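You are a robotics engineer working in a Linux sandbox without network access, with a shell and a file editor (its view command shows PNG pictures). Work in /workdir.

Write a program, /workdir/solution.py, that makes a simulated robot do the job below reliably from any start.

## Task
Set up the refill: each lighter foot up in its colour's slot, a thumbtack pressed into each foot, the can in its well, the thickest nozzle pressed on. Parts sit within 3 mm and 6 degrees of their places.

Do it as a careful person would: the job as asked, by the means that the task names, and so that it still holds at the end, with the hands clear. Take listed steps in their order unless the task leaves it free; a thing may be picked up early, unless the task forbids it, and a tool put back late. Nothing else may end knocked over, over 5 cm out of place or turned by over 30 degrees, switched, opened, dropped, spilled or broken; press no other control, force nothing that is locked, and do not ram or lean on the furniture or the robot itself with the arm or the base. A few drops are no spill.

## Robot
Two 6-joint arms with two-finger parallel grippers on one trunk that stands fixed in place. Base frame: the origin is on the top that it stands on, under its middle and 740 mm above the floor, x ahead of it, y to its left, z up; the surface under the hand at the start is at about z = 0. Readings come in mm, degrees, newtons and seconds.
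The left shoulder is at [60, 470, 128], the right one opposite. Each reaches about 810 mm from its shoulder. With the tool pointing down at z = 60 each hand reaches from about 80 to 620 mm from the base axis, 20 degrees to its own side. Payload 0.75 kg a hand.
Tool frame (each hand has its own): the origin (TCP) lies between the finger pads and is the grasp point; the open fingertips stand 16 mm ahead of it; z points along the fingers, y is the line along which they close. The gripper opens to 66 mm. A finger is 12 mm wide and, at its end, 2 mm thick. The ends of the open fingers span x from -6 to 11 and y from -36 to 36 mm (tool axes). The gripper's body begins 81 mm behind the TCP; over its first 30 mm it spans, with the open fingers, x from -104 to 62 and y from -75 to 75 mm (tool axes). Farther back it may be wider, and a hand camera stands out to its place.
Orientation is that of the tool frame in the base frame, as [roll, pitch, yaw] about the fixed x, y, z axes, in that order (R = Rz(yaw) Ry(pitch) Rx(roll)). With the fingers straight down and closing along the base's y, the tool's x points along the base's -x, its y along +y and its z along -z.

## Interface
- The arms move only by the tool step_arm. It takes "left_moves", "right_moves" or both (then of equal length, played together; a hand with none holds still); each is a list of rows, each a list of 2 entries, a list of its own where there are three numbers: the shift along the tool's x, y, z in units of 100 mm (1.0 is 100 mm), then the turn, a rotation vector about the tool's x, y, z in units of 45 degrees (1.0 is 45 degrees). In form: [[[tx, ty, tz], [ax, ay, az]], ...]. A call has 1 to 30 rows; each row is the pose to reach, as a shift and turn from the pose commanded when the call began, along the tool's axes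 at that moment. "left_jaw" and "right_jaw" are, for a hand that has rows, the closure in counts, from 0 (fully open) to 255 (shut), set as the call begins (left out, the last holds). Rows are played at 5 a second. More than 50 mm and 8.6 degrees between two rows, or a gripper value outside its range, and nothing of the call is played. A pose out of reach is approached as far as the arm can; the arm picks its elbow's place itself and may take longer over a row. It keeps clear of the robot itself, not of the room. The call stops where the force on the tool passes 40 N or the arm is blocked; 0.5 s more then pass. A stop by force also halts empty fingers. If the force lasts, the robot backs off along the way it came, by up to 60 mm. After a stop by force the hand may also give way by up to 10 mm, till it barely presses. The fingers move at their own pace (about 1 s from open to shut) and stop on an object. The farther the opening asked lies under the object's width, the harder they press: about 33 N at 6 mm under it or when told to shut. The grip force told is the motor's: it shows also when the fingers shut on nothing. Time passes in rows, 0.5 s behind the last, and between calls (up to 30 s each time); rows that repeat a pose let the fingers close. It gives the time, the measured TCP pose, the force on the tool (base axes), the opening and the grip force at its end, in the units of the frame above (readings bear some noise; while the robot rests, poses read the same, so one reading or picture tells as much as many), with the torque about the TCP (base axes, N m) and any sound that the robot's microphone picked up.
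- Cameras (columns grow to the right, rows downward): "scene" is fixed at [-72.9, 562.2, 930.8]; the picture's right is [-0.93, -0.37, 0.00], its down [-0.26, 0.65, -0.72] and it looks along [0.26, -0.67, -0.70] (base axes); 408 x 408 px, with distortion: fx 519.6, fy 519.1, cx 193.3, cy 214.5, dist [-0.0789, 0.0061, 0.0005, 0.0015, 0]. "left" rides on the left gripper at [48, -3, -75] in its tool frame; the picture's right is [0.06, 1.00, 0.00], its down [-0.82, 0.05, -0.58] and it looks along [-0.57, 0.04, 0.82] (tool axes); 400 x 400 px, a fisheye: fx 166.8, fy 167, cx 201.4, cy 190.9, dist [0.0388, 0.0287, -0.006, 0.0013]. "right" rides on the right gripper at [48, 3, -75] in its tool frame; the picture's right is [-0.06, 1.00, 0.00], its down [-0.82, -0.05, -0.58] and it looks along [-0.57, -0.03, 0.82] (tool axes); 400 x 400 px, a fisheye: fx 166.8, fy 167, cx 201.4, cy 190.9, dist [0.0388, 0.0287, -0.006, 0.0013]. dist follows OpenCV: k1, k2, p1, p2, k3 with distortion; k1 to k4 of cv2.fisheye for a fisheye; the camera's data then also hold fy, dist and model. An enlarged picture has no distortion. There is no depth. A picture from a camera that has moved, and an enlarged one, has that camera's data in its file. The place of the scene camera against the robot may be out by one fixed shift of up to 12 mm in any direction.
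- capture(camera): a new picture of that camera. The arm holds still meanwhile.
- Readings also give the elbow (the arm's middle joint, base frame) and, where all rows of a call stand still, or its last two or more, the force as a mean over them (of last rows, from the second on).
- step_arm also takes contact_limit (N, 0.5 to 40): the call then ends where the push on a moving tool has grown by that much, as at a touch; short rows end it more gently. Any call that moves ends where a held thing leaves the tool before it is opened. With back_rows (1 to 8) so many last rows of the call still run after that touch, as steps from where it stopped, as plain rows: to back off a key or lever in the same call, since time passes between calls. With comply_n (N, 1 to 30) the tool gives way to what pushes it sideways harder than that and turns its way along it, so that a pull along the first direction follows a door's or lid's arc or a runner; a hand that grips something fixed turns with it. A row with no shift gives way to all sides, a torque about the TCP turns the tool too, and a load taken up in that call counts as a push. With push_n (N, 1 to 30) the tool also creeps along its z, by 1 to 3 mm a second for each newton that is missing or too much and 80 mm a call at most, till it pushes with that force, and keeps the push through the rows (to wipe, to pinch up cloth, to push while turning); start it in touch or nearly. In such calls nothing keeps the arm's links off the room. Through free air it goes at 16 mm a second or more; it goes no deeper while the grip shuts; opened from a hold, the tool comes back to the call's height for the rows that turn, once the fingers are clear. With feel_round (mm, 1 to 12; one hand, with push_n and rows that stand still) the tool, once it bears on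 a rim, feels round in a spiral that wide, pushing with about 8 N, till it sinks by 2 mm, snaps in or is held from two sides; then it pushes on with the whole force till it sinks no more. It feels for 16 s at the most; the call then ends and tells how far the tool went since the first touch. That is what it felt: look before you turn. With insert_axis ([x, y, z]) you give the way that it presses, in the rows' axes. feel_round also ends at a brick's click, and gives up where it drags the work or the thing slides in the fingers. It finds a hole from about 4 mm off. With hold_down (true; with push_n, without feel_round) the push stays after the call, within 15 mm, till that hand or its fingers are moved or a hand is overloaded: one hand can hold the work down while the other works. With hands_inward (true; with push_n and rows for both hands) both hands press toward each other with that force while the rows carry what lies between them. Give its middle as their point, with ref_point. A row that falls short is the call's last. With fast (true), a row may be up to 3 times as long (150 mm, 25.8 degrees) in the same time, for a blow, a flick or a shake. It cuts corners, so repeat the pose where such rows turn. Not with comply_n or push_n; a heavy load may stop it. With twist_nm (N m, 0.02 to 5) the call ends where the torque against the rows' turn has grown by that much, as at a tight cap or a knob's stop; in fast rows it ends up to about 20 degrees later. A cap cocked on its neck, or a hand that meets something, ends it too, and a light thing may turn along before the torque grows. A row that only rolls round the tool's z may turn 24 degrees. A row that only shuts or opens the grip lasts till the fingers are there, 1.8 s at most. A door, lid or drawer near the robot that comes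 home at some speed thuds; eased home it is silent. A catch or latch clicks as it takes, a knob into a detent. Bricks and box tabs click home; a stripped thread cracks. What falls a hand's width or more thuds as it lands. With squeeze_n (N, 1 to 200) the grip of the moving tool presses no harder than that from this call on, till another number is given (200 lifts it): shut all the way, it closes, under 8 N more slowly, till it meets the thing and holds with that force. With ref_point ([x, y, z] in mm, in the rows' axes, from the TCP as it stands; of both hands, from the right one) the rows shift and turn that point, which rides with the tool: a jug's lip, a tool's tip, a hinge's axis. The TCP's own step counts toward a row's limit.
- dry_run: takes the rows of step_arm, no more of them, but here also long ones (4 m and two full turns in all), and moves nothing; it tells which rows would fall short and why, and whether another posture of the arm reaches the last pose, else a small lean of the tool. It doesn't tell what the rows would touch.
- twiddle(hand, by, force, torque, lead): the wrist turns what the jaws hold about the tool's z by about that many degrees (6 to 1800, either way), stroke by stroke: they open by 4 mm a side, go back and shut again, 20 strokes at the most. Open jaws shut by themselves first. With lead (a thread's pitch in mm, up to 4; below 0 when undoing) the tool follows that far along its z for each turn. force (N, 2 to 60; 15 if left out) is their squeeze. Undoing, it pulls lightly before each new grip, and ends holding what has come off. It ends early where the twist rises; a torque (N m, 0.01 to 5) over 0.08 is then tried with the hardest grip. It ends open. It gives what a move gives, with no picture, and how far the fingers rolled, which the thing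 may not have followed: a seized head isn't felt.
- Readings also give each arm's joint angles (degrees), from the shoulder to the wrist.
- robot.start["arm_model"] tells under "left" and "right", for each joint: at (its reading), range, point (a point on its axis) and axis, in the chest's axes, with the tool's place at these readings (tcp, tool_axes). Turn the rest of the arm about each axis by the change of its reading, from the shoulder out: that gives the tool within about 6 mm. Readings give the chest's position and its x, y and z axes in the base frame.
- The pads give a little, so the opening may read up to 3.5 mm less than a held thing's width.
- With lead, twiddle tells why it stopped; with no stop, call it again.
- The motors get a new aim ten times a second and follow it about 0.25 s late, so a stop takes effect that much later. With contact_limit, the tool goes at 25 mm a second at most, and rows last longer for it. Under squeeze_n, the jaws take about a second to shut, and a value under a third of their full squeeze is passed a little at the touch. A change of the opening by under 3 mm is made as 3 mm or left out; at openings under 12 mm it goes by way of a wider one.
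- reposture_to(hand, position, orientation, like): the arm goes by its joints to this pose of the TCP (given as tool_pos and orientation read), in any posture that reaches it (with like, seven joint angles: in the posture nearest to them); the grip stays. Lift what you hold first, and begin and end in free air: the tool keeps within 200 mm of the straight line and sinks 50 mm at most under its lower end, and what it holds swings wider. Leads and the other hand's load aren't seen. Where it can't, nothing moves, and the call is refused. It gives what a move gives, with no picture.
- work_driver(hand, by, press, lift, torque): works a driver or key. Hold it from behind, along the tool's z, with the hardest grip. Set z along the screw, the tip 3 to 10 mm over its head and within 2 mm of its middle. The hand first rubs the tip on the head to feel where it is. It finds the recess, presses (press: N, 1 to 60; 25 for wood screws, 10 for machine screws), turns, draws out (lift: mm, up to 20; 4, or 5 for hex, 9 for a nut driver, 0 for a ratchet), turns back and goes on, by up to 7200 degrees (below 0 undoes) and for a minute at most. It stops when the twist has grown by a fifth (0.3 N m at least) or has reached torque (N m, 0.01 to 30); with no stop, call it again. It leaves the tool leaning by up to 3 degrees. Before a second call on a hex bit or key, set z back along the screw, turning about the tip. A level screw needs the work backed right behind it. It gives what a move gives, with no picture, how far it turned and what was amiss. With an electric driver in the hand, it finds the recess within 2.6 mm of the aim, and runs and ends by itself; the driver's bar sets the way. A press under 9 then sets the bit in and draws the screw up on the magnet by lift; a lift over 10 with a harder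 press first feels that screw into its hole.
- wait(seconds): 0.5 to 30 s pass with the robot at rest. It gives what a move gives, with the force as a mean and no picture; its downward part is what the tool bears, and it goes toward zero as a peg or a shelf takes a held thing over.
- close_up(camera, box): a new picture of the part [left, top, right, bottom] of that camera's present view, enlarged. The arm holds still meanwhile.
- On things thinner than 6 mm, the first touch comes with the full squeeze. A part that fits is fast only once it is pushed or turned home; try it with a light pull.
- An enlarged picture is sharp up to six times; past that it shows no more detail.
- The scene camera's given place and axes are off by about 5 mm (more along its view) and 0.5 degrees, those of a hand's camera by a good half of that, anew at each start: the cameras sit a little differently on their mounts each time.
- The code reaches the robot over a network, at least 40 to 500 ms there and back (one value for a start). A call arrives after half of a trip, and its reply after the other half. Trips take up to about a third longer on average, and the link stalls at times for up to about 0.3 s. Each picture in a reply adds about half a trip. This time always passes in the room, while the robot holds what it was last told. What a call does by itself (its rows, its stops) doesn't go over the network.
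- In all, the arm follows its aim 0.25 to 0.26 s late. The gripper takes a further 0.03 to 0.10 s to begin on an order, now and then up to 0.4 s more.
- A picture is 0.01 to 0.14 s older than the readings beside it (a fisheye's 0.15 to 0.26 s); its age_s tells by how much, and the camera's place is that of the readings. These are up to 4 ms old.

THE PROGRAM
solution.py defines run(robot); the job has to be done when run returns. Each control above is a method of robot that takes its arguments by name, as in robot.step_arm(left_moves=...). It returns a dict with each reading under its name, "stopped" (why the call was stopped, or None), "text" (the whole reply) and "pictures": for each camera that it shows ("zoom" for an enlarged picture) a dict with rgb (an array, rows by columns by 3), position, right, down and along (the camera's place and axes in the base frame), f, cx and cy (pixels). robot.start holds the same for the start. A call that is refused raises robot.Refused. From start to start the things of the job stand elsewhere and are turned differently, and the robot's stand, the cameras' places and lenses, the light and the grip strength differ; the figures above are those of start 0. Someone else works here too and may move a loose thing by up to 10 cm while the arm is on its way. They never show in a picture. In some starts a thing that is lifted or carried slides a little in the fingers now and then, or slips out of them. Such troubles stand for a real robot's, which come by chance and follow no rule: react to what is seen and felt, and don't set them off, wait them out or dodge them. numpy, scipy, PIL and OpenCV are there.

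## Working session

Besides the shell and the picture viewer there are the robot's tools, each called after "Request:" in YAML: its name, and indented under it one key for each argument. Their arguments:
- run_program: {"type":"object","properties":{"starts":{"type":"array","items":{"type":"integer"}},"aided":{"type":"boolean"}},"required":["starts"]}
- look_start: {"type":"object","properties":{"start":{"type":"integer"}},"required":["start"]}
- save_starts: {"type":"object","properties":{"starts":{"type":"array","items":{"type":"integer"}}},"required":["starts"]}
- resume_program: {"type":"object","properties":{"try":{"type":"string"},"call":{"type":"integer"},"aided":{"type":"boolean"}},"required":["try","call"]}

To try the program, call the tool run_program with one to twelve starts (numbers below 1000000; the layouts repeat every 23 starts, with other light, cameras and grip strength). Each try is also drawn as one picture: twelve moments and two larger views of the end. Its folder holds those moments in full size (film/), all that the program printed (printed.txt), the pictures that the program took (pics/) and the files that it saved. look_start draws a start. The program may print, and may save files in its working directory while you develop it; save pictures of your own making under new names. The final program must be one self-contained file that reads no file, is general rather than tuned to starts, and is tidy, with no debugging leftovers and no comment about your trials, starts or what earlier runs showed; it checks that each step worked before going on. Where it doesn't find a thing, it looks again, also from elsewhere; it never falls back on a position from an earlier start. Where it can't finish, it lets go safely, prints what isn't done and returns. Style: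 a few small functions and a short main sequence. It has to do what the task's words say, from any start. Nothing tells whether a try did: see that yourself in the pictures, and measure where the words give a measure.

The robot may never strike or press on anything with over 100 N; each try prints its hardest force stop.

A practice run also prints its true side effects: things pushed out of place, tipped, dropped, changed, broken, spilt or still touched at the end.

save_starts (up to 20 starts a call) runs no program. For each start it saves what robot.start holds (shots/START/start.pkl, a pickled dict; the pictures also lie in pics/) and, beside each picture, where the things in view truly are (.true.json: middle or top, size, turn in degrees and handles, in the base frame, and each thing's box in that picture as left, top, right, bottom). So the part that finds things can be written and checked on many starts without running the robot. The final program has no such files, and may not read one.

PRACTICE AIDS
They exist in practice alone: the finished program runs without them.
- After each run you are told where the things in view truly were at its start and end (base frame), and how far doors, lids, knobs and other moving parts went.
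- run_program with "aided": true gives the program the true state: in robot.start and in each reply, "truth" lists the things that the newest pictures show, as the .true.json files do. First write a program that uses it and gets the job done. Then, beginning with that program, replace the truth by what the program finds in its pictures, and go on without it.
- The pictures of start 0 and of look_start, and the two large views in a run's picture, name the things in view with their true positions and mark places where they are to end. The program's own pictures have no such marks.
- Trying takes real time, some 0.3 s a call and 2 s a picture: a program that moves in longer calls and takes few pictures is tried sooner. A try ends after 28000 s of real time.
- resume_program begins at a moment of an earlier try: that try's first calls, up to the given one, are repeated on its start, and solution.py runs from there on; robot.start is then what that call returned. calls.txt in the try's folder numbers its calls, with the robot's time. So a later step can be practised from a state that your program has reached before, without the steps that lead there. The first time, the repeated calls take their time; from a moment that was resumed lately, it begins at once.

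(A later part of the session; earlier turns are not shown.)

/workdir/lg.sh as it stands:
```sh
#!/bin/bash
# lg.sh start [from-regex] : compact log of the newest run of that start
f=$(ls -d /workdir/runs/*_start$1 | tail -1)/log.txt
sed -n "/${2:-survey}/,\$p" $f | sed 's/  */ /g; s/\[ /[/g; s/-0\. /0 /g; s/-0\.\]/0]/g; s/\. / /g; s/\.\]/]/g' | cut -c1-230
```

Request:
run_program:
  starts: [1,7]

```text
start 1: the program ran to its end; ended at 3695 s after 2297 calls; force stops 0; side effects: none; picture: runs/033_start1/film.png
truly, at the start (base frame, mm): empty lighter middle [199.0, -361.0, 7.0], turned -25.0 degrees; empty lighter middle [286.0, -357.0, 7.0], turned -6.0 degrees; empty lighter middle [422.0, -429.0, 7.0], turned -3.0 degrees; small gas can middle [424.0, -152.0, 70.0], turned -13.0 degrees; thumbtack middle [266.0, -7.0, 4.0], turned -141.0 degrees; thumbtack middle [213.0, -46.0, 4.0], turned -86.0 degrees; burner tube middle [335.0, 295.0, 104.0], turned -90.0 degrees; wind shield middle [335.0, 295.0, 109.0], turned -90.0 degrees; scrap tray middle [265.0, 455.0, 9.0], turned -90.0 degrees; bench burner middle [335.0, 295.0, 38.0], turned -90.0 degrees; burner leaflet middle [614.0, 325.0, 133.0], turned -90.0 degrees; thin adapter nozzle middle [245.0, -270.0, 20.0], turned -90.0 degrees; refill leaflet middle [613.0, -229.0, 133.0], turned -87.0 degrees; middling adapter nozzle middle [245.0, -190.0, 20.0], turned -90.0 degrees; sooty jet middle [295.0, 165.0, 21.0], turned -90.0 degrees; new jet middle [255.0, 165.0, 21.0], turned -90.0 degrees
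truly, at the end (base frame, mm): empty lighter middle [361.0, -125.0, 47.0], turned 90.0 degrees; empty lighter middle [361.0, -175.0, 47.0], turned 90.0 degrees; empty lighter middle [361.0, -75.0, 47.0], turned 89.0 degrees; small gas can middle [342.0, -445.0, 70.0], turned -8.0 degrees; thumbtack middle [361.0, -125.0, 90.0], turned 110.0 degrees; thumbtack middle [268.0, -209.0, 4.0], turned 154.0 degrees; thumbtack middle [361.0, -175.0, 92.0], turned -137.0 degrees; thick adapter nozzle middle [280.0, -503.0, 6.0], turned 40.0 degrees; burner tube middle [335.0, 295.0, 104.0], turned -90.0 degrees; wind shield middle [335.0, 295.0, 109.0], turned -90.0 degrees; scrap tray middle [265.0, 455.0, 9.0], turned -90.0 degrees; bench burner middle [335.0, 295.0, 38.0], turned -90.0 degrees; burner leaflet middle [614.0, 325.0, 133.0], turned -90.0 degrees; thin adapter nozzle middle [245.0, -270.0, 20.0], turned -90.0 degrees; refill leaflet middle [613.0, -229.0, 133.0], turned -87.0 degrees; middling adapter nozzle middle [245.0, -190.0, 20.0], turned -90.0 degrees
Not done: ['green thumbtack on the purple lighter', 'green thumbtack on the red lighter', 'blue can', 'black nozzle on the blue can']

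start 7: the program ran to its end; ended at 2653 s after 1579 calls; force stops 0; side effects: none; picture: runs/033_start7/film.png
truly, at the start (base frame, mm): empty lighter middle [144.0, -311.0, 7.0], turned 7.0 degrees; empty lighter middle [284.0, -353.0, 7.0], turned -28.0 degrees; empty lighter middle [380.0, -365.0, 7.0], turned -11.0 degrees; small gas can middle [411.0, -127.0, 70.0], turned 45.0 degrees; thumbtack middle [151.0, -111.0, 4.0], turned -80.0 degrees; thumbtack middle [205.0, -366.0, 4.0], turned 37.0 degrees; thick adapter nozzle middle [177.0, -200.0, 6.0], turned 50.0 degrees; burner tube middle [335.0, 295.0, 104.0], turned -90.0 degrees; wind shield middle [335.0, 295.0, 109.0], turned -90.0 degrees; scrap tray middle [265.0, 455.0, 9.0], turned -90.0 degrees; bench burner middle [335.0, 295.0, 38.0], turned -90.0 degrees; burner leaflet middle [614.0, 325.0, 133.0], turned -90.0 degrees; sooty jet middle [295.0, 165.0, 21.0], turned -90.0 degrees; new jet middle [255.0, 165.0, 21.0], turned -90.0 degrees
truly, at the end (base frame, mm): empty lighter middle [362.0, -125.0, 47.0], turned 91.0 degrees; empty lighter middle [361.0, -175.0, 47.0], turned 90.0 degrees; empty lighter middle [361.0, -75.0, 47.0], turned 90.0 degrees; small gas can middle [355.0, -240.0, 76.0], turned 65.0 degrees; thumbtack middle [362.0, -125.0, 89.0], turned 167.0 degrees; thumbtack middle [361.0, -75.0, 89.0], turned -166.0 degrees; thick adapter nozzle middle [502.0, -230.0, 3.0], turned -77.0 degrees; burner tube middle [335.0, 295.0, 104.0], turned -90.0 degrees; wind shield middle [335.0, 295.0, 109.0], turned -90.0 degrees; scrap tray middle [265.0, 455.0, 9.0], turned -90.0 degrees; bench burner middle [335.0, 295.0, 38.0], turned -90.0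 degrees; burner leaflet middle [614.0, 325.0, 133.0], turned -90.0 degrees; sooty jet middle [295.0, 165.0, 21.0], turned -90.0 degrees; new jet middle [255.0, 165.0, 21.0], turned -90.0 degrees
truly, parts that move: light switch rocker turns from -7 (shut) to 7 (open) degrees: 7 at the start, 7 to 7 on the way, 7 at the end
Not done: ['black nozzle on the blue can']
```

```bash
cd /workdir; ./lg.sh 1 "install tack" | grep -v "spot@" | head -100
```

```text
 629 #365 install tack purple lighter
 646 #375 clear_away tack purple lighter False
 653 #378 pick tack purple lighter <right open24>
 661 #382 refit@42 thumbta [-143.6 119.1 4.4] down180 0.94 moved [0.4 0 0 0 0 -0.1]
 680 #389 close_in 4 [0.2 -0.5 0 ] [-0.2 0.3 0.1]
 684 #392 = None [-135 119 18] head-0 lean10 roll0 w7.6
 684 #392 spare_place tack purple lighter <right open24>
 684 #394 = [-60 -158.3 4.5] down90 
 711 #406 push 10.6:2(1.1,2.1) 9.3:3(0.2,1.2) 6.4:3(-0.8,0.6) 5.2:3 2.7:2 1.4:4 -0.0:3 -0.3:9 lat [1.1 1.2] F [3.4 2.4 9.2] w 7.6
 721 #415 pick tack purple lighter <right open24>
 726 #419 refit@44 thumbta [-58 -156.8 4.5] down90 0.93 moved [1 0.9 0 0 0 0.4]
 736 #424 close_in 2 [-0.1 -0.2 0.3] [-0.2 0.1 -0.1]
 740 #427 = None [-58 -172 14] head90 lean40 roll180 w8.0
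 740 #427 insert tack purple lighter
 763 #439 refit@45 lighter [5.6 -9.9 87.7] tilt[-3.3 -0.5] yaw1 0.93 moved [-0.1 -0.5 -0.6 -0.3 0.2 0 ]
 763 #441 refit@47 thumbta [3.1 -11.7 111.4] tilt[-0.2 0.8] yaw0 0.81 moved [-0.5 -0.4 1.1 0.1 -0.3 0 ]
 774 #444 close_in 3 [0.1 -0.1 -0.6] [-0.1 -0.1 0 ]
 774 #446 refit@49 thumbta [5.2 -9.7 100.7] tilt[-0.7 0 ] yaw-0 0.79 moved [-0.3 0.1 -0.2 -0.1 -0.8 0 ]
 782 #454 push 11.1:2(-0.4,0.5) 8.0:5(0.4,0.3) 7.2:6(0.7,0.1) 6.9:7 5.9:8 5.1:9 4.8:9 4.4:10 lat [0.8 0.4] F [-1.4 -1.6 10.1] w 7.6
 799 #455 feel [1.8 2.2 2.8 -0.6 -0.4 1.6] [-1.9 -2 11.8]
 809 #466 push 2.5:11(1.0,2.0) 2.5:14(0.8,2.1) 2.4:15(0.9,2.0) 2.4:16 2.3:18 2.3:18 2.3:19 2.1:23 2.0:23 2.0:24 1.9:25 lat [0.7 1.5] F [0.4 2.3 25.2] w 7.6
 809 #468 refit@51 thumbta [6.5 -7.8 89.7] tilt[-0.6 0 ] yaw0 0.80 moved [0 0.6 0.1 -0.2 -0.2 0 ]
 812 #470 inspect tack purple lighter
 818 #476 refit@53 thumbta [6.4 -8.2 89.8] tilt[-0.9 0.4] yaw0 0.50 moved [-0.1 -0.4 0.1 -0.4 -0.2 0 ]
 818 #476 !! the green thumbtack on the purple lighter hasn't stayed in its place
 818 #476 Trying again: the green thumbtack on the purple lighter hasn't stayed in its place.
 820 #478 survey 0 0 0 0
 921 #540 refit@56 can [-263.1 -41.9 0 ] tilt[0 0] yaw1 0.96 moved [8 0.3 0 0 0 0.8]
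 921 #540 = None 
 green thumbtack on the purple lighter: [84 -176.7 4.5] down15 | [-88.1 157.2 4.4] down-38
 green thumbtack on the yellow lighter: [-88.1 157.2 4.4] down-38
 green thumbtack on the red lighter: 
 blue can: [-263.1 -41.9 0 ] tilt[0 0] yaw1
 black nozzle on the blue can: [-74.4 -337.2 0 ] tilt[0 0] yaw-0 | [11.2 -60.2 9.8] down-17 | [-101.8 -123.5 3.8] down3
 931 #545 clear_away tack purple lighter False
 937 #548 pick tack purple lighter <right open24>
 943 #552 refit@58 thumbta [85 -177.5 4.4] down14 0.94 moved [0.9 0 0 0 0 -0.1]
 971 #561 close_in 6 [0.1 -0.1 -0.6] [0 0.1 -0.1]
 975 #564 = None [79 -179 18] head14 lean10 roll0 w7.6
 975 #564 spare_place tack purple lighter <right open24>
 975 #566 = [60 -238.3 4.5] down90 
 990 #577 push 7.0:4(1.4,0.4) 5.4:3(0.5,0.4) 4.2:2(0.3,0.8) 2.5:4 0.3:3 -0.5:6 -0.5:9 lat [0.2 0.7] F [0.9 -0.6 9.2] w 8.0
1000 #586 pick tack purple lighter <right open24>
1012 #591 refit@60 thumbta [60.2 -239.7 4.4] down90 0.93 moved [0.9 0.6 0 0 0 0.3]
1031 #598 close_in 4 [0 0.1 0.1] [0 0 0]
1035 #601 = None [60 -255 14] head90 lean40 roll180 w5.6
1035 #601 insert tack purple lighter
1043 #603 ** right stopped in row 23 (right hand): the held thing left the tool; thud [43.3 -97.5 177.9] [-0.7 -1.2 0.6]
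1043 #603 !! the right arm was stopped: stopped in row 23 (right hand): the held thing left the tool; the commanded pose is now the measured one
1043 #603 Trying again: the right arm was stopped: stopped in row 23 (right hand): the held thing left the tool; the commanded pose is now the measured one.
1054 #610 survey 0 0 0 0
1141 #668 refit@63 can [-263 -42 0] tilt[0 0] yaw1 0.95 moved [8.3 0.4 0 0 0 0.8]
1141 #668 = None 
 green thumbtack on the purple lighter: [-88.1 -42 4.5] down69 | [-98.7 164.8 4.4] down144
 green thumbtack on the yellow lighter: [-98.7 164.8 4.4] down144
 green thumbtack on the red lighter: 
 blue can: [-263 -42 0] tilt[0 0] yaw1
 black nozzle on the blue can: [-74.7 -337.1 0 ] tilt[0 0] yaw0 | [0.6 -56.4 9.8] down160 | [-102 -123.5 3.8] down3
1150 #672 clear_away tack purple lighter False
1158 #674 !! the green thumbtack on the purple lighter can't be gripped
1158 #674 Trying again: the green thumbtack on the purple lighter can't be gripped.
1169 #680 clear_away tack purple lighter False
1177 #682 !! the green thumbtack on the purple lighter can't be gripped
1177 #682 Trying again: the green thumbtack on the purple lighter can't be gripped.
1188 #688 clear_away tack purple lighter False
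1196 #690 !! the green thumbtack on the purple lighter can't be gripped
1196 #690 Trying again: the green thumbtack on the purple lighter can't be gripped.
1196 #690 install tack yellow lighter
1209 #697 pick tack yellow lighter <right open24>
1221 #702 refit@68 thumbta [-87.6 157 4.5] down-36 0.79 moved [0 0 0 0 0 0]
1249 #711 close_in 6 [-0.3 -0.1 -0.4] [0.1 0.1 0.1]
1253 #714 = None [-96 163 17] head144 lean0 roll180 w6.0
1253 #714 insert tack yellow lighter
1280 #725 refit@69 lighter [6.5 40.3 87.7] tilt[-0.3 -0.1] yaw1 0.94 moved [0.4 -0.3 -0.1 0.1 -0.5 0 ]
1280 #727 refit@71 thumbta [-0.2 43 121.6] tilt[-1.2 -1.2] yaw2 0.52 moved [0.2 0.1 0.1 0 -0.4 0 ]
1280 #727 !! the green thumbtack on the yellow lighter doesn't sit well in the hand
1280 #727 Trying again: the green thumbtack on the yellow lighter doesn't sit well in the hand.
1292 #731 spare_place tack yellow lighter <right open24>
1292 #733 = [-60 -158.3 4.5] down90 
1319 #743 push 6.3:3(-0.5,2.4) 4.3:4(1.1,0.5) 3.3:3(-0.3,0.3) 2.0:4 0.7:16 lat [-0.5 0 ] F [0.7 -1.3 16.4] w 6.0
1330 #753 pick tack yellow lighter <right open24>
1335 #757 refit@74 thumbta [-59.1 -156 4.4] down88 0.92 moved [1 0.5 0 0 0 0.2]
1350 #763 close_in 3 [-0.3 0 -0.4] [0.3 0.2 0 ]
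1353 #766 = None [-59 -171 14] head88 lean40 roll180 w7.6
1353 #766 insert tack yellow lighter
1376 #777 refit@75 lighter [6.4 40.4 87.5] tilt[0.2 0.1] yaw1 0.94 moved [0.3 -0.2 -0.3 -0.1 0.1 0 ]
1376 #779 refit@77 thumbta [4.8 39.4 114.3] tilt[-1.2 0.8] yaw0 0.80 moved [-0.3 -0.2 0.3 0 -1 0 ]
1405 #786 close_in 7 [0.1 0.1 -0.4] [-0.1 0.2 0.2]
1405 #788 refit@79 thumbta [6.1 40.5 100.8] tilt[0.4 -0.4] yaw-0 0.82 moved [-0.2 0.3 0.1 0.3 0.6 0 ]
1411 #794 push 10.0:3(0.7,0.3) 8.4:5(0.7,0.7) 8.3:6(0.7,0.7) 8.3:9 8.1:10 8.0:11 lat [0.5 0.3] F [-0.7 -3.1 10.9] w 7.6
1428 #795 feel [1 -1.3 3.3 -0.1 -0.2 0.9] [1.4 3.1 9.2]
1441 #809 push 3.2:9(0.2,-2.1) 3.2:12(0.0,-1.9) 3.1:14(0.0,-1.5) 2.5:14 2.2:17 2.2:17 2.1:18 1.5:19 1.4:20 1.4:21 1.3:22 1.2:21 1.2:24 1.1:26 lat [1 0.7] F [0.6 -1.5 25.7] w 8.0
1441 #811 refit@81 thumbta [8.3 40.9 88.8] tilt[-0.3 0 ] yaw0 0.81 moved [0.9 -0.3 0.1 0 0 0 ]
1444 #813 inspect tack yellow lighter
1451 #820 refit@83 thumbta [6 40.1 90.9] tilt[-0.3 -0.3] yaw0 0.93 moved [-2.3 -0.7 2.2 0.4 0 0 ]
1451 #820 = [-0.1 -0.5 3.1] [-0.3 -0.3 0 ] 
1451 #820 settle tack yellow lighter
1496 #834 close_in 7 [0.8 0.1 -1.1] [-0.1 0 0 ]
1503 #841 ** right snap [11.2 41.8 109.7] [2.1 2.4 13.9]
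1503 #841 push 3.8:5(-1.1,-0.0) 3.7:7(-0.8,0.1) 4.0:8(-0.4,0.4) 3.6:10 3.2:14 2.2:14 lat [1.7 1.5] F [2.1 2.4 13.9] w 6.0
```

```bash
cd /workdir && wc -l src/*.py ex/*.py && cat build.sh lg.sh sh.py ed.py && cat src/a_base.py src/b_view.py src/c_hand.py
```

```text
   60 src/a_base.py
  106 src/b_view.py
  202 src/c_hand.py
   85 src/d_rack.py
  109 src/e_shape.py
  103 src/f_room.py
  127 src/g_find.py
  119 src/h_bench.py
  184 src/i_grasp.py
  129 src/j_seat.py
   46 src/k_main.py
   21 ex/e1.py
   10 ex/e10.py
   22 ex/e2.py
   26 ex/e3.py
   39 ex/e4.py
   40 ex/e5.py
   12 ex/e6.py
   23 ex/e7.py
   15 ex/e8.py
   18 ex/e9.py
    2 ex/full.py
    0 ex/none.py
  141 ex/util.py
 1639 total
#!/bin/bash
# build.sh experiment.py -> solution.py = core + experiment
cd /workdir; cat src/[a-y]_*.py > core.py; cat core.py ex/util.py "$@" > solution.py
#!/bin/bash
# lg.sh start [from-regex] : compact log of the newest run of that start
f=$(ls -d /workdir/runs/*_start$1 | tail -1)/log.txt
sed -n "/${2:-survey}/,\$p" $f | sed 's/  */ /g; s/\[ /[/g; s/-0\. /0 /g; s/-0\.\]/0]/g; s/\. / /g; s/\.\]/]/g' | cut -c1-230
# sh.py rundir a-b c d ... -> tmp/a.png
import sys,glob,os
from off import *
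def rundir(s): return sorted(glob.glob(f'runs/*_start{s}'))[-1] if '/' not in s else s
if __name__=='__main__':
    S=pickle.load(open(rundir(sys.argv[1])+'/shots.pkl','rb'));I=[]
    for a in sys.argv[2:]:
        p=a.split('-');I+=range(int(p[0]),int(p[-1])+1)
    ims=[cv2.imdecode(S[i],1) for i in I if i<len(S)];n=len(ims)
    cols=4 if n<=12 else 6 if n<=24 else 8
    save('tmp/a.png',tile(ims,min(cols,n),{4:360,6:250,8:190}[cols]))
def sub(f,a,b,n=1):
    f='/workdir/'+(f if '/' in f else 'src/'+f);s=open(f).read();assert a in s,(f,a);open(f,'w').write(s.replace(a,b,n))
def cut(f,a,b,new):
    f='/workdir/'+(f if '/' in f else 'src/'+f);s=open(f).read();i=s.index(a);j=s.index(b,i+1) if b else len(s);open(f,'w').write(s[:i]+new+s[j:])
import itertools
from typing import NamedTuple

import cv2
import numpy as np
from scipy.ndimage import binary_fill_holes, gaussian_filter1d, map_coordinates
from scipy.optimize import least_squares
from scipy.spatial.transform import Rotation

X, Y, UP = np.eye(3)


class Trouble(Exception):
    """A step did not work."""


# ---------------------------------------------------------------- poses (4 x 4; mm, degrees)

def pose(place=(0, 0, 0), turn=(0, 0, 0)):
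    result = np.eye(4)
    result[:3, :3] = cv2.Rodrigues(np.radians(np.array(turn, float)))[0]
    result[:3, 3] = place
    return result


def inverse(frame):
    return np.linalg.inv(frame)


def carry(frame, points):
    return np.asarray(points, float) @ frame[:3, :3].T + frame[:3, 3]


def gap(start, goal):
    """Shift and turn (base axes) that lead from one pose to another."""
    turn = Rotation.from_matrix(goal[:3, :3] @ start[:3, :3].T).as_rotvec(degrees=True)
    return np.r_[goal[:3, 3] - start[:3, 3], turn]


def moved(frame, shift, turn=(0, 0, 0)):
    result = pose(turn=turn) @ frame
    result[:3, 3] = frame[:3, 3] + shift
    return result


def raised(frame, floor):
    return moved(frame, max(0, floor - frame[2, 3]) * UP)


def tool_pose(place, heading=0, lean=0, roll=0):
    """Fingers down, then leaning toward the heading; at roll 0 the camera is on the low side."""
    return pose(place, heading * UP) @ pose(turn=(180 - lean) * Y) @ pose(turn=roll * UP)


def bearing(vector):
    return np.degrees(np.arctan2(vector[1], vector[0]))


def length(vector):
    return np.linalg.norm(vector, axis=-1)


# ---------------------------------------------------------------- pictures

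class View:
    """An enlarged picture and the pose of its camera."""

    def __init__(self, picture, camera):
        self.rgb, self.camera, self.covers = picture["rgb"], camera, []  # covers: convex things to be disregarded
        self.lens = np.array([[picture["f"], 0, picture["cx"]], [0, picture["f"], picture["cy"]], [0, 0, 1]])

    def pixels(self, points, camera=None):
        seen = carry(inverse(self.camera if camera is None else camera), points) @ self.lens.T
        return seen[..., :2] / np.maximum(seen[..., 2:], 1)

    def rays(self, pixels):
        ways = np.insert(np.asarray(pixels, float), 2, 1, -1) @ inverse(self.lens).T @ self.camera[:3, :3].T
        return ways / length(ways)[..., None]

    def on_level(self, pixels, z):
        ways, eye = self.rays(pixels), self.camera[:3, 3]
        return eye + ways * (z - eye[2]) / np.minimum(ways[..., 2:], -1e-3)

    def holds(self, points, margin=2):
        return (np.abs(self.pixels(points) - len(self.rgb) / 2) < len(self.rgb) / 2 - margin).all(-1)

    def painted(self, pieces, grow=0):
        image = np.zeros(self.rgb.shape[:2], np.uint8)
        for piece in pieces:
            cv2.fillConvexPoly(image, cv2.convexHull((self.pixels(piece).clip(-3e4, 3e4) * 16).astype(np.int32)), 1, shift=4)
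        return cv2.dilate(image, np.ones((2 * grow + 1,) * 2)) > 0

    def hidden(self):
        return self.painted(self.covers, 3)

    def sample(self, pixels):
        return np.stack([map_coordinates(plane, [pixels[..., 1], pixels[..., 0]], float, order=1, mode="nearest")
                         for plane in self.rgb.transpose(2, 0, 1)], -1)


def nearest_edges(view, pixels, normals, reach):
    """The strongest step of colour within reach of each pixel, along its normal."""
    steps = np.arange(-reach - 2, reach + 2.1, 0.5)
    colours = view.sample(pixels[:, None] + normals[:, None] * steps[:, None])
    slope = length(gaussian_filter1d(colours, 1.5, axis=1, order=1))
    best = np.argmax((slope * np.exp(-0.5 * (steps / reach) ** 2))[:, 4:-4], 1) + 4
    before, peak, after = (slope[np.arange(len(best)), best + k] for k in (-1, 0, 1))
    offset = steps[best] + 0.25 * np.clip((before - after) / (before - 2 * peak + after - 1e-9), -1, 1)
    return pixels + normals * offset[:, None], peak > 2


def fit_edges(views, outlines, placed, spread, reaches):
    """Moves outlines(view, pose), pairs of points close together on a thing's edges, onto the pictures' edges.
    Gives placed(values) for the best values, their covariance and the share of the outlines then on an edge."""
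    values, spread = np.zeros(len(spread)), np.maximum(spread, 1e-3)
    for reach in reaches:
        matches, count = [], 0
        for view in views:
            pairs = outlines(view, placed(values))
            ends = view.pixels(carry(placed(values), pairs))
            normals = (ends[:, 1] - ends[:, 0])[:, ::-1] * [1, -1]
            normals /= length(normals)[:, None]
            edges, clear = nearest_edges(view, ends[:, 0], normals, reach)
            clear &= view.holds(carry(placed(values), pairs[:, 0]), reach + 2)
            matches.append((view, pairs[clear, 0], edges[clear], normals[clear]))
            count += len(pairs)

        def misses(v):
            return np.concatenate([((view.pixels(carry(placed(v), points)) - edges) * normals).sum(1)
                                   for view, points, edges, normals in matches])
        fit = least_squares(lambda v: np.r_[misses(v), 0.3 * v / spread], values, loss="cauchy", f_scale=reach / 6)
        values = fit.x
    doubt = inverse(fit.jac.T @ fit.jac + np.diag(0.01 / spread ** 2))
    return placed(values), doubt, np.sum(np.abs(misses(values)) < 0.7) / max(count, 1)


def polygon_edges(corners, step, closed=True):
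    corners = np.array(corners, float)
    pairs = []
    for start, end in zip(corners, np.roll(corners, -1, 0)[:None if closed else -1]):
        count = max(2, int(length(end - start) / step))
        shares = (np.arange(count)[:, None, None] + [[0.5], [0.51]]) / count
        pairs.append(start + shares * (end - start))
    return np.concatenate(pairs)


def rectangle(x, y, z, dx, dy):
    return [(x + a * dx / 2, y + b * dy / 2, z) for a, b in ((-1, -1), (1, -1), (1, 1), (-1, 1))]


# Hue range (degrees) and least saturation, once the table is made grey.
HUES = {"red": (335, 375, 0.5), "yellow": (38, 62, 0.5), "purple": (245, 305, 0.3),
        "blue": (185, 230, 0.3), "green": (80, 175, 0.25), "wood": (12, 39, 0.3)}


def coloured(view, name):
    hue, saturation, value = cv2.split(cv2.cvtColor((view.rgb / view.grey).astype(np.float32), cv2.COLOR_RGB2HSV))
    low, high, least = HUES[name]
    return ((hue - low) % 360 < high - low) & (saturation > least) & (value > 0.08)


def blobs(view, mask, z, least, most):
    """Outlines, laid on the level z, of the mask's whole patches with an area (mm²) in the range."""
    contours = cv2.findContours(mask.astype(np.uint8), cv2.RETR_EXTERNAL, cv2.CHAIN_APPROX_NONE)[0]
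    outlines = [view.on_level(c[:, 0], z) for c in contours if len(c) > 8 and 0 < c.min() and c.max() < len(mask) - 1]
    return [o for o in outlines if least < cv2.contourArea(o[:, :2].astype(np.float32)) < most]


# ---------------------------------------------------------------- arms

JOINTS = [0, 1, 3, 4, 5, 6]
CAMERA_PLACE = {"left": (47.5, -2.9, -75.1), "right": (47.55, 2.85, -75.2)}
# What the readings don't tell: joint zeros, sag under gravity, the camera's seat.
FAULT_SPREAD = np.array([0.5, 1, 1, 3, 3, 3] + [1e-3, 1, 1, 1, 1, 1e-3] + [2.5] * 3 + [0.3] * 3)
PLAY = np.array([0.75, 1.8, 1.05, 1.5, 1.5, 1.8])  # enough to take up each joint's friction
TRAVEL_Z = 190
SIGHT = np.array([-0.2, 0, 0.9797])  # clear of the fingers and near the middle of the lens


def camera_pose(picture):
    result = pose(picture["position"])
    result[:3, :3] = Rotation.from_matrix(np.c_[picture["right"], picture["down"], picture["along"]]).as_matrix()
    return result


class Hand:
    """One arm with its gripper and camera. Its poses are true ones: readings put right by self.faults."""

    def __init__(self, robot, side):
        self.robot, self.side, self.reply, self.heard = robot, side, robot.start, ""
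        model = robot.start["arm_model"][side]
        self.zero, self.limits, axes, points = (np.array(model[k])[JOINTS] for k in ("at", "range", "axis", "point"))
        self.axes = axes / length(axes)[:, None]
        self.home = self.read_pose()
        self.points = points + self.home[:3, 3] - model["tcp"]
        self.base, self.grey, self.resting = np.eye(4), None, True
        self.part = self.grasp = self.held = None  # the part that it holds, how it took it, its pose in the tool frame
        self.fisheye = robot.start["pictures"][side]
        self.mount = inverse(self.home) @ camera_pose(self.fisheye)
        self.picture_shift = self.home[:3, :3] @ (self.mount[:3, 3] - CAMERA_PLACE[side])
        self.mount[:3, 3] = CAMERA_PLACE[side]
        self.faults = np.zeros(len(FAULT_SPREAD))

    def call(self, control, **arguments):
        self.reply = getattr(self.robot, control)(**arguments)
        self.heard += self.reply.get("heard") or ""
        return self.reply

    def read(self, name):
        return np.array(self.reply[f"{self.side}_{name}"])

    def read_pose(self):
        return pose(self.read("tool_pos"), Rotation.from_euler("xyz", self.read("orientation"), True).as_rotvec(True))

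    def joints(self):
        return self.read("joint angles")[JOINTS]

    def chain(self, joints):
        """The tool's pose, and its shift and turn for a degree of each joint."""
        frame, axes, points = np.eye(4), [], []
        for axis, point, angle in zip(self.axes, self.points, joints - self.zero):
            axes.append(frame[:3, :3] @ axis)
            points.append(carry(frame, point))
            frame = frame @ pose(point, axis * angle) @ pose(-point)
        tool = frame @ self.home
        return tool, np.c_[np.radians(np.cross(axes, tool[:3, 3] - points)), axes].T

    def correction(self, joints, faults=None):
        """Takes a pose as it is read to the true one, both in the robot's base frame."""
        faults = self.faults if faults is None else faults
        tool, rates = self.chain(joints)
        weight = -(rates[2] + np.cross(rates[3:].T, -100 * np.radians(tool[:3, 2]))[:, 2]) / np.radians(300)
        return self.chain(joints + faults[:6] + faults[6:12] * weight)[0] @ inverse(tool)

    def seat(self, faults=None):
        """The camera's true pose in the tool frame."""
        faults = self.faults if faults is None else faults
        return moved(self.mount, faults[12:15], faults[15:])

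    def where(self):
        return self.base @ self.correction(self.joints()) @ self.read_pose()

    def solve(self, goal, spare=8):
        """Joint angles that bring the tool to the goal with degrees to spare, wrist and elbow bent; else None."""
        goal = inverse(self.base) @ goal
        wrist = carry(goal, [0, 0, -200]) - self.points[1]
        joints = np.array([bearing(wrist) * self.axes[0, 2], 0, 90, 0, 80, 0])
        for _ in range(40):
            tool, rates = self.chain(joints)
            miss = gap(tool, goal)
            if length(miss) < 0.05:
                break
            step = np.linalg.solve(rates.T @ rates + 1e-3 * np.eye(6), rates.T @ miss)
            joints += step * min(1, 25 / np.abs(step).max())
        else:
            return None
        if joints[4] < 0:
            joints[3:] = joints[3] + 180, -joints[4], joints[5] + 180
        joints = (joints + 180) % 360 - 180
        lowest = np.maximum(self.limits[:, 0], [-180, -180, 36, -180, 14, -180])
        return joints if np.all((lowest + spare < joints) & (joints < self.limits[:, 1] - spare)) else None

    def reaches(self, goal):
        return all(self.solve(tool) is not None for tool in (goal, raised(goal, TRAVEL_Z)))

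    def admits(self, goal):
        """Whether the robot finds that the arm keeps clear of its body at the goal."""
        return "no clear posture" not in self.robot.dry_run(**self.rows([gap(self.where(), goal)]))["text"]

    def rows(self, steps):
        """Shifts and turns (base axes), each counted from where the hand is now, as the robot takes them."""
        axes = self.where()[:3, :3]
        return {f"{self.side}_moves": [[(s[:3] @ axes / 100).tolist(), (s[3:] @ axes / 45).tolist()] for s in steps]}

    def play(self, steps, **options):
        return self.call("step_arm", **self.rows(steps), **options)["stopped"]

    def follow(self, path):
        for first in range(0, len(path), 24):
            here = self.where() if first == 0 else path[first - 1]
            if self.play([gap(here, p) for p in path[first:first + 24]]):
                raise Trouble(f"the {self.side} arm was stopped: {self.reply['stopped']}")

    def move(self, goal, pace=1.0):
        """Goes straight to the goal."""
        here = self.where()
        way = gap(here, goal)
        self.follow([moved(here, s * way[:3], s * way[3:]) for s in eased(way, pace)])

    def route(self, goal, floor):
        """Poses that lead to the goal by the joints, with the tool raised to the floor."""
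        start, end = self.joints(), self.solve(goal, 1)
        if end is None:
            raise Trouble(f"the {self.side} arm can't reach {goal[:3, 3].round()}")
        coarse = [self.base @ self.chain(q)[0] for q in np.linspace(start, end, 9)]
        way = sum(np.abs(gap(a, b)) for a, b in zip(coarse, coarse[1:]))
        ends = gap(coarse[0], self.where()), gap(coarse[-1], goal)
        path = []
        for share in eased(way, 1.0):
            rest = (1 - share) * ends[0] + share * ends[1]
            path.append(raised(moved(self.base @ self.chain(start + share * (end - start))[0], rest[:3], rest[3:]), floor))
        return path

    def close_in(self, goal, tolerance, tip=(0, 0, 0), tries=6):
        """Comes down to the goal again and again, every joint moving one way so that its friction is the same
        each time, till the tip (tool frame) is within the tolerance of its place."""
        way = gap(self.where(), goal)
        if length(way[:3]) > 10 or length(way[3:]) > 3:
            self.move(moved(goal, 6 * UP), 0.6)
        rates = self.chain(self.joints())[1]
        back = -rates @ (np.copysign(PLAY, np.linalg.solve(rates, np.r_[-UP, 0, 0, 0]))) + np.r_[4 * UP, 0, 0, 0]
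        for attempt in range(tries):
            way = gap(self.where(), goal) * (1 if attempt < 2 else 0.6)
            self.play([(way + back) * share for share in (0.3, 0.7, 1)]
                      + [way + back * share ** 2 for share in np.linspace(1, 0, 17)])
            miss = carry(goal, tip) - carry(self.where(), tip)
            if length(miss * [1, 1, 0.5]) < tolerance:
                break

    def push(self, goal, force):
        """Goes down to the goal and beyond, till it meets the force or something snaps home. Gives the way left."""
        self.heard, rest = "", np.clip(self.read("contact_force")[2], 0, 5)
        for _ in range(40):
            way = gap(self.where(), goal) * 0.5
            way[2] = np.clip(way[2] / 2, -5, -1.5)
            stopped = self.play([way / 2, way])
            if stopped or self.heard or self.read("contact_force")[2] - rest > force or gap(self.where(), goal)[2] > 4:
                break
        return -gap(self.where(), goal)[2]

    def feel_in(self, goal, force):
        """Feels round for the way in, pushing down with the force. Gives the way left to the goal."""
        self.play([np.zeros(6)] * 5, push_n=force, feel_round=3, insert_axis=(-self.where()[2, :3]).tolist())
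        return -gap(self.where(), goal)[2]

    def wait(self, seconds):
        self.call("wait", seconds=seconds)

    def jaws(self, opening):
        if abs(opening - self.read("width")) > 1:
            self.play([np.zeros(6)] * 3, **{f"{self.side}_jaw": int(np.clip(255 * (1 - opening / 66), 0, 255))})

    def facing(self, point, distance, tool):
        """The pose, turned like the tool, whose camera has the point at that distance."""
        return moved(tool, point - tool[:3, 3]) @ pose(-distance * SIGHT - self.mount[:3, 3])

    def look(self, point, radius):
        """An enlarged picture of what lies within the radius of the point."""
        eye, lens = carry(inverse(self.where() @ self.seat()), point), self.fisheye
        angle = np.arctan2(length(eye[:2]), eye[2])
        reach = lens["f"] * angle * np.polyval(np.r_[lens["dist"][::-1], 1], angle ** 2)
        offset = min(reach, 140) * eye[:2] / length(eye[:2])
        widest = (np.sqrt(2 * 180 ** 2 - np.ptp(np.abs(offset)) ** 2) - np.abs(offset).sum()) / 2
        half = np.clip(lens["f"] * np.arctan2(radius, length(eye)), 25, widest)
        middle = offset + [lens["cx"], lens["cy"]]
        picture = self.robot.close_up(camera=self.side, box=np.r_[middle - half, middle + half].tolist())["pictures"]["zoom"]
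        read = moved(camera_pose(picture), -self.picture_shift) @ inverse(self.mount)
        view = View(picture, self.base @ self.correction(self.joints()) @ read @ self.seat())
        view.joints, view.read, view.scale = self.joints(), read, length(eye) / picture["f"]
        view.grey = table_grey(view) if self.grey is None else self.grey
        view.covers = [carry(self.where(), finger) for finger in fingers(self.read("width"))]
        return view


def eased(way, pace):
    """Shares of a way, row by row, that start and end gently."""
    rows = int(2 + max(length(way[:3]) / 24, length(way[3:]) / 4.5) / pace)
    return (1 - np.cos(np.pi * np.arange(1, rows + 1) / rows)) / 2
```

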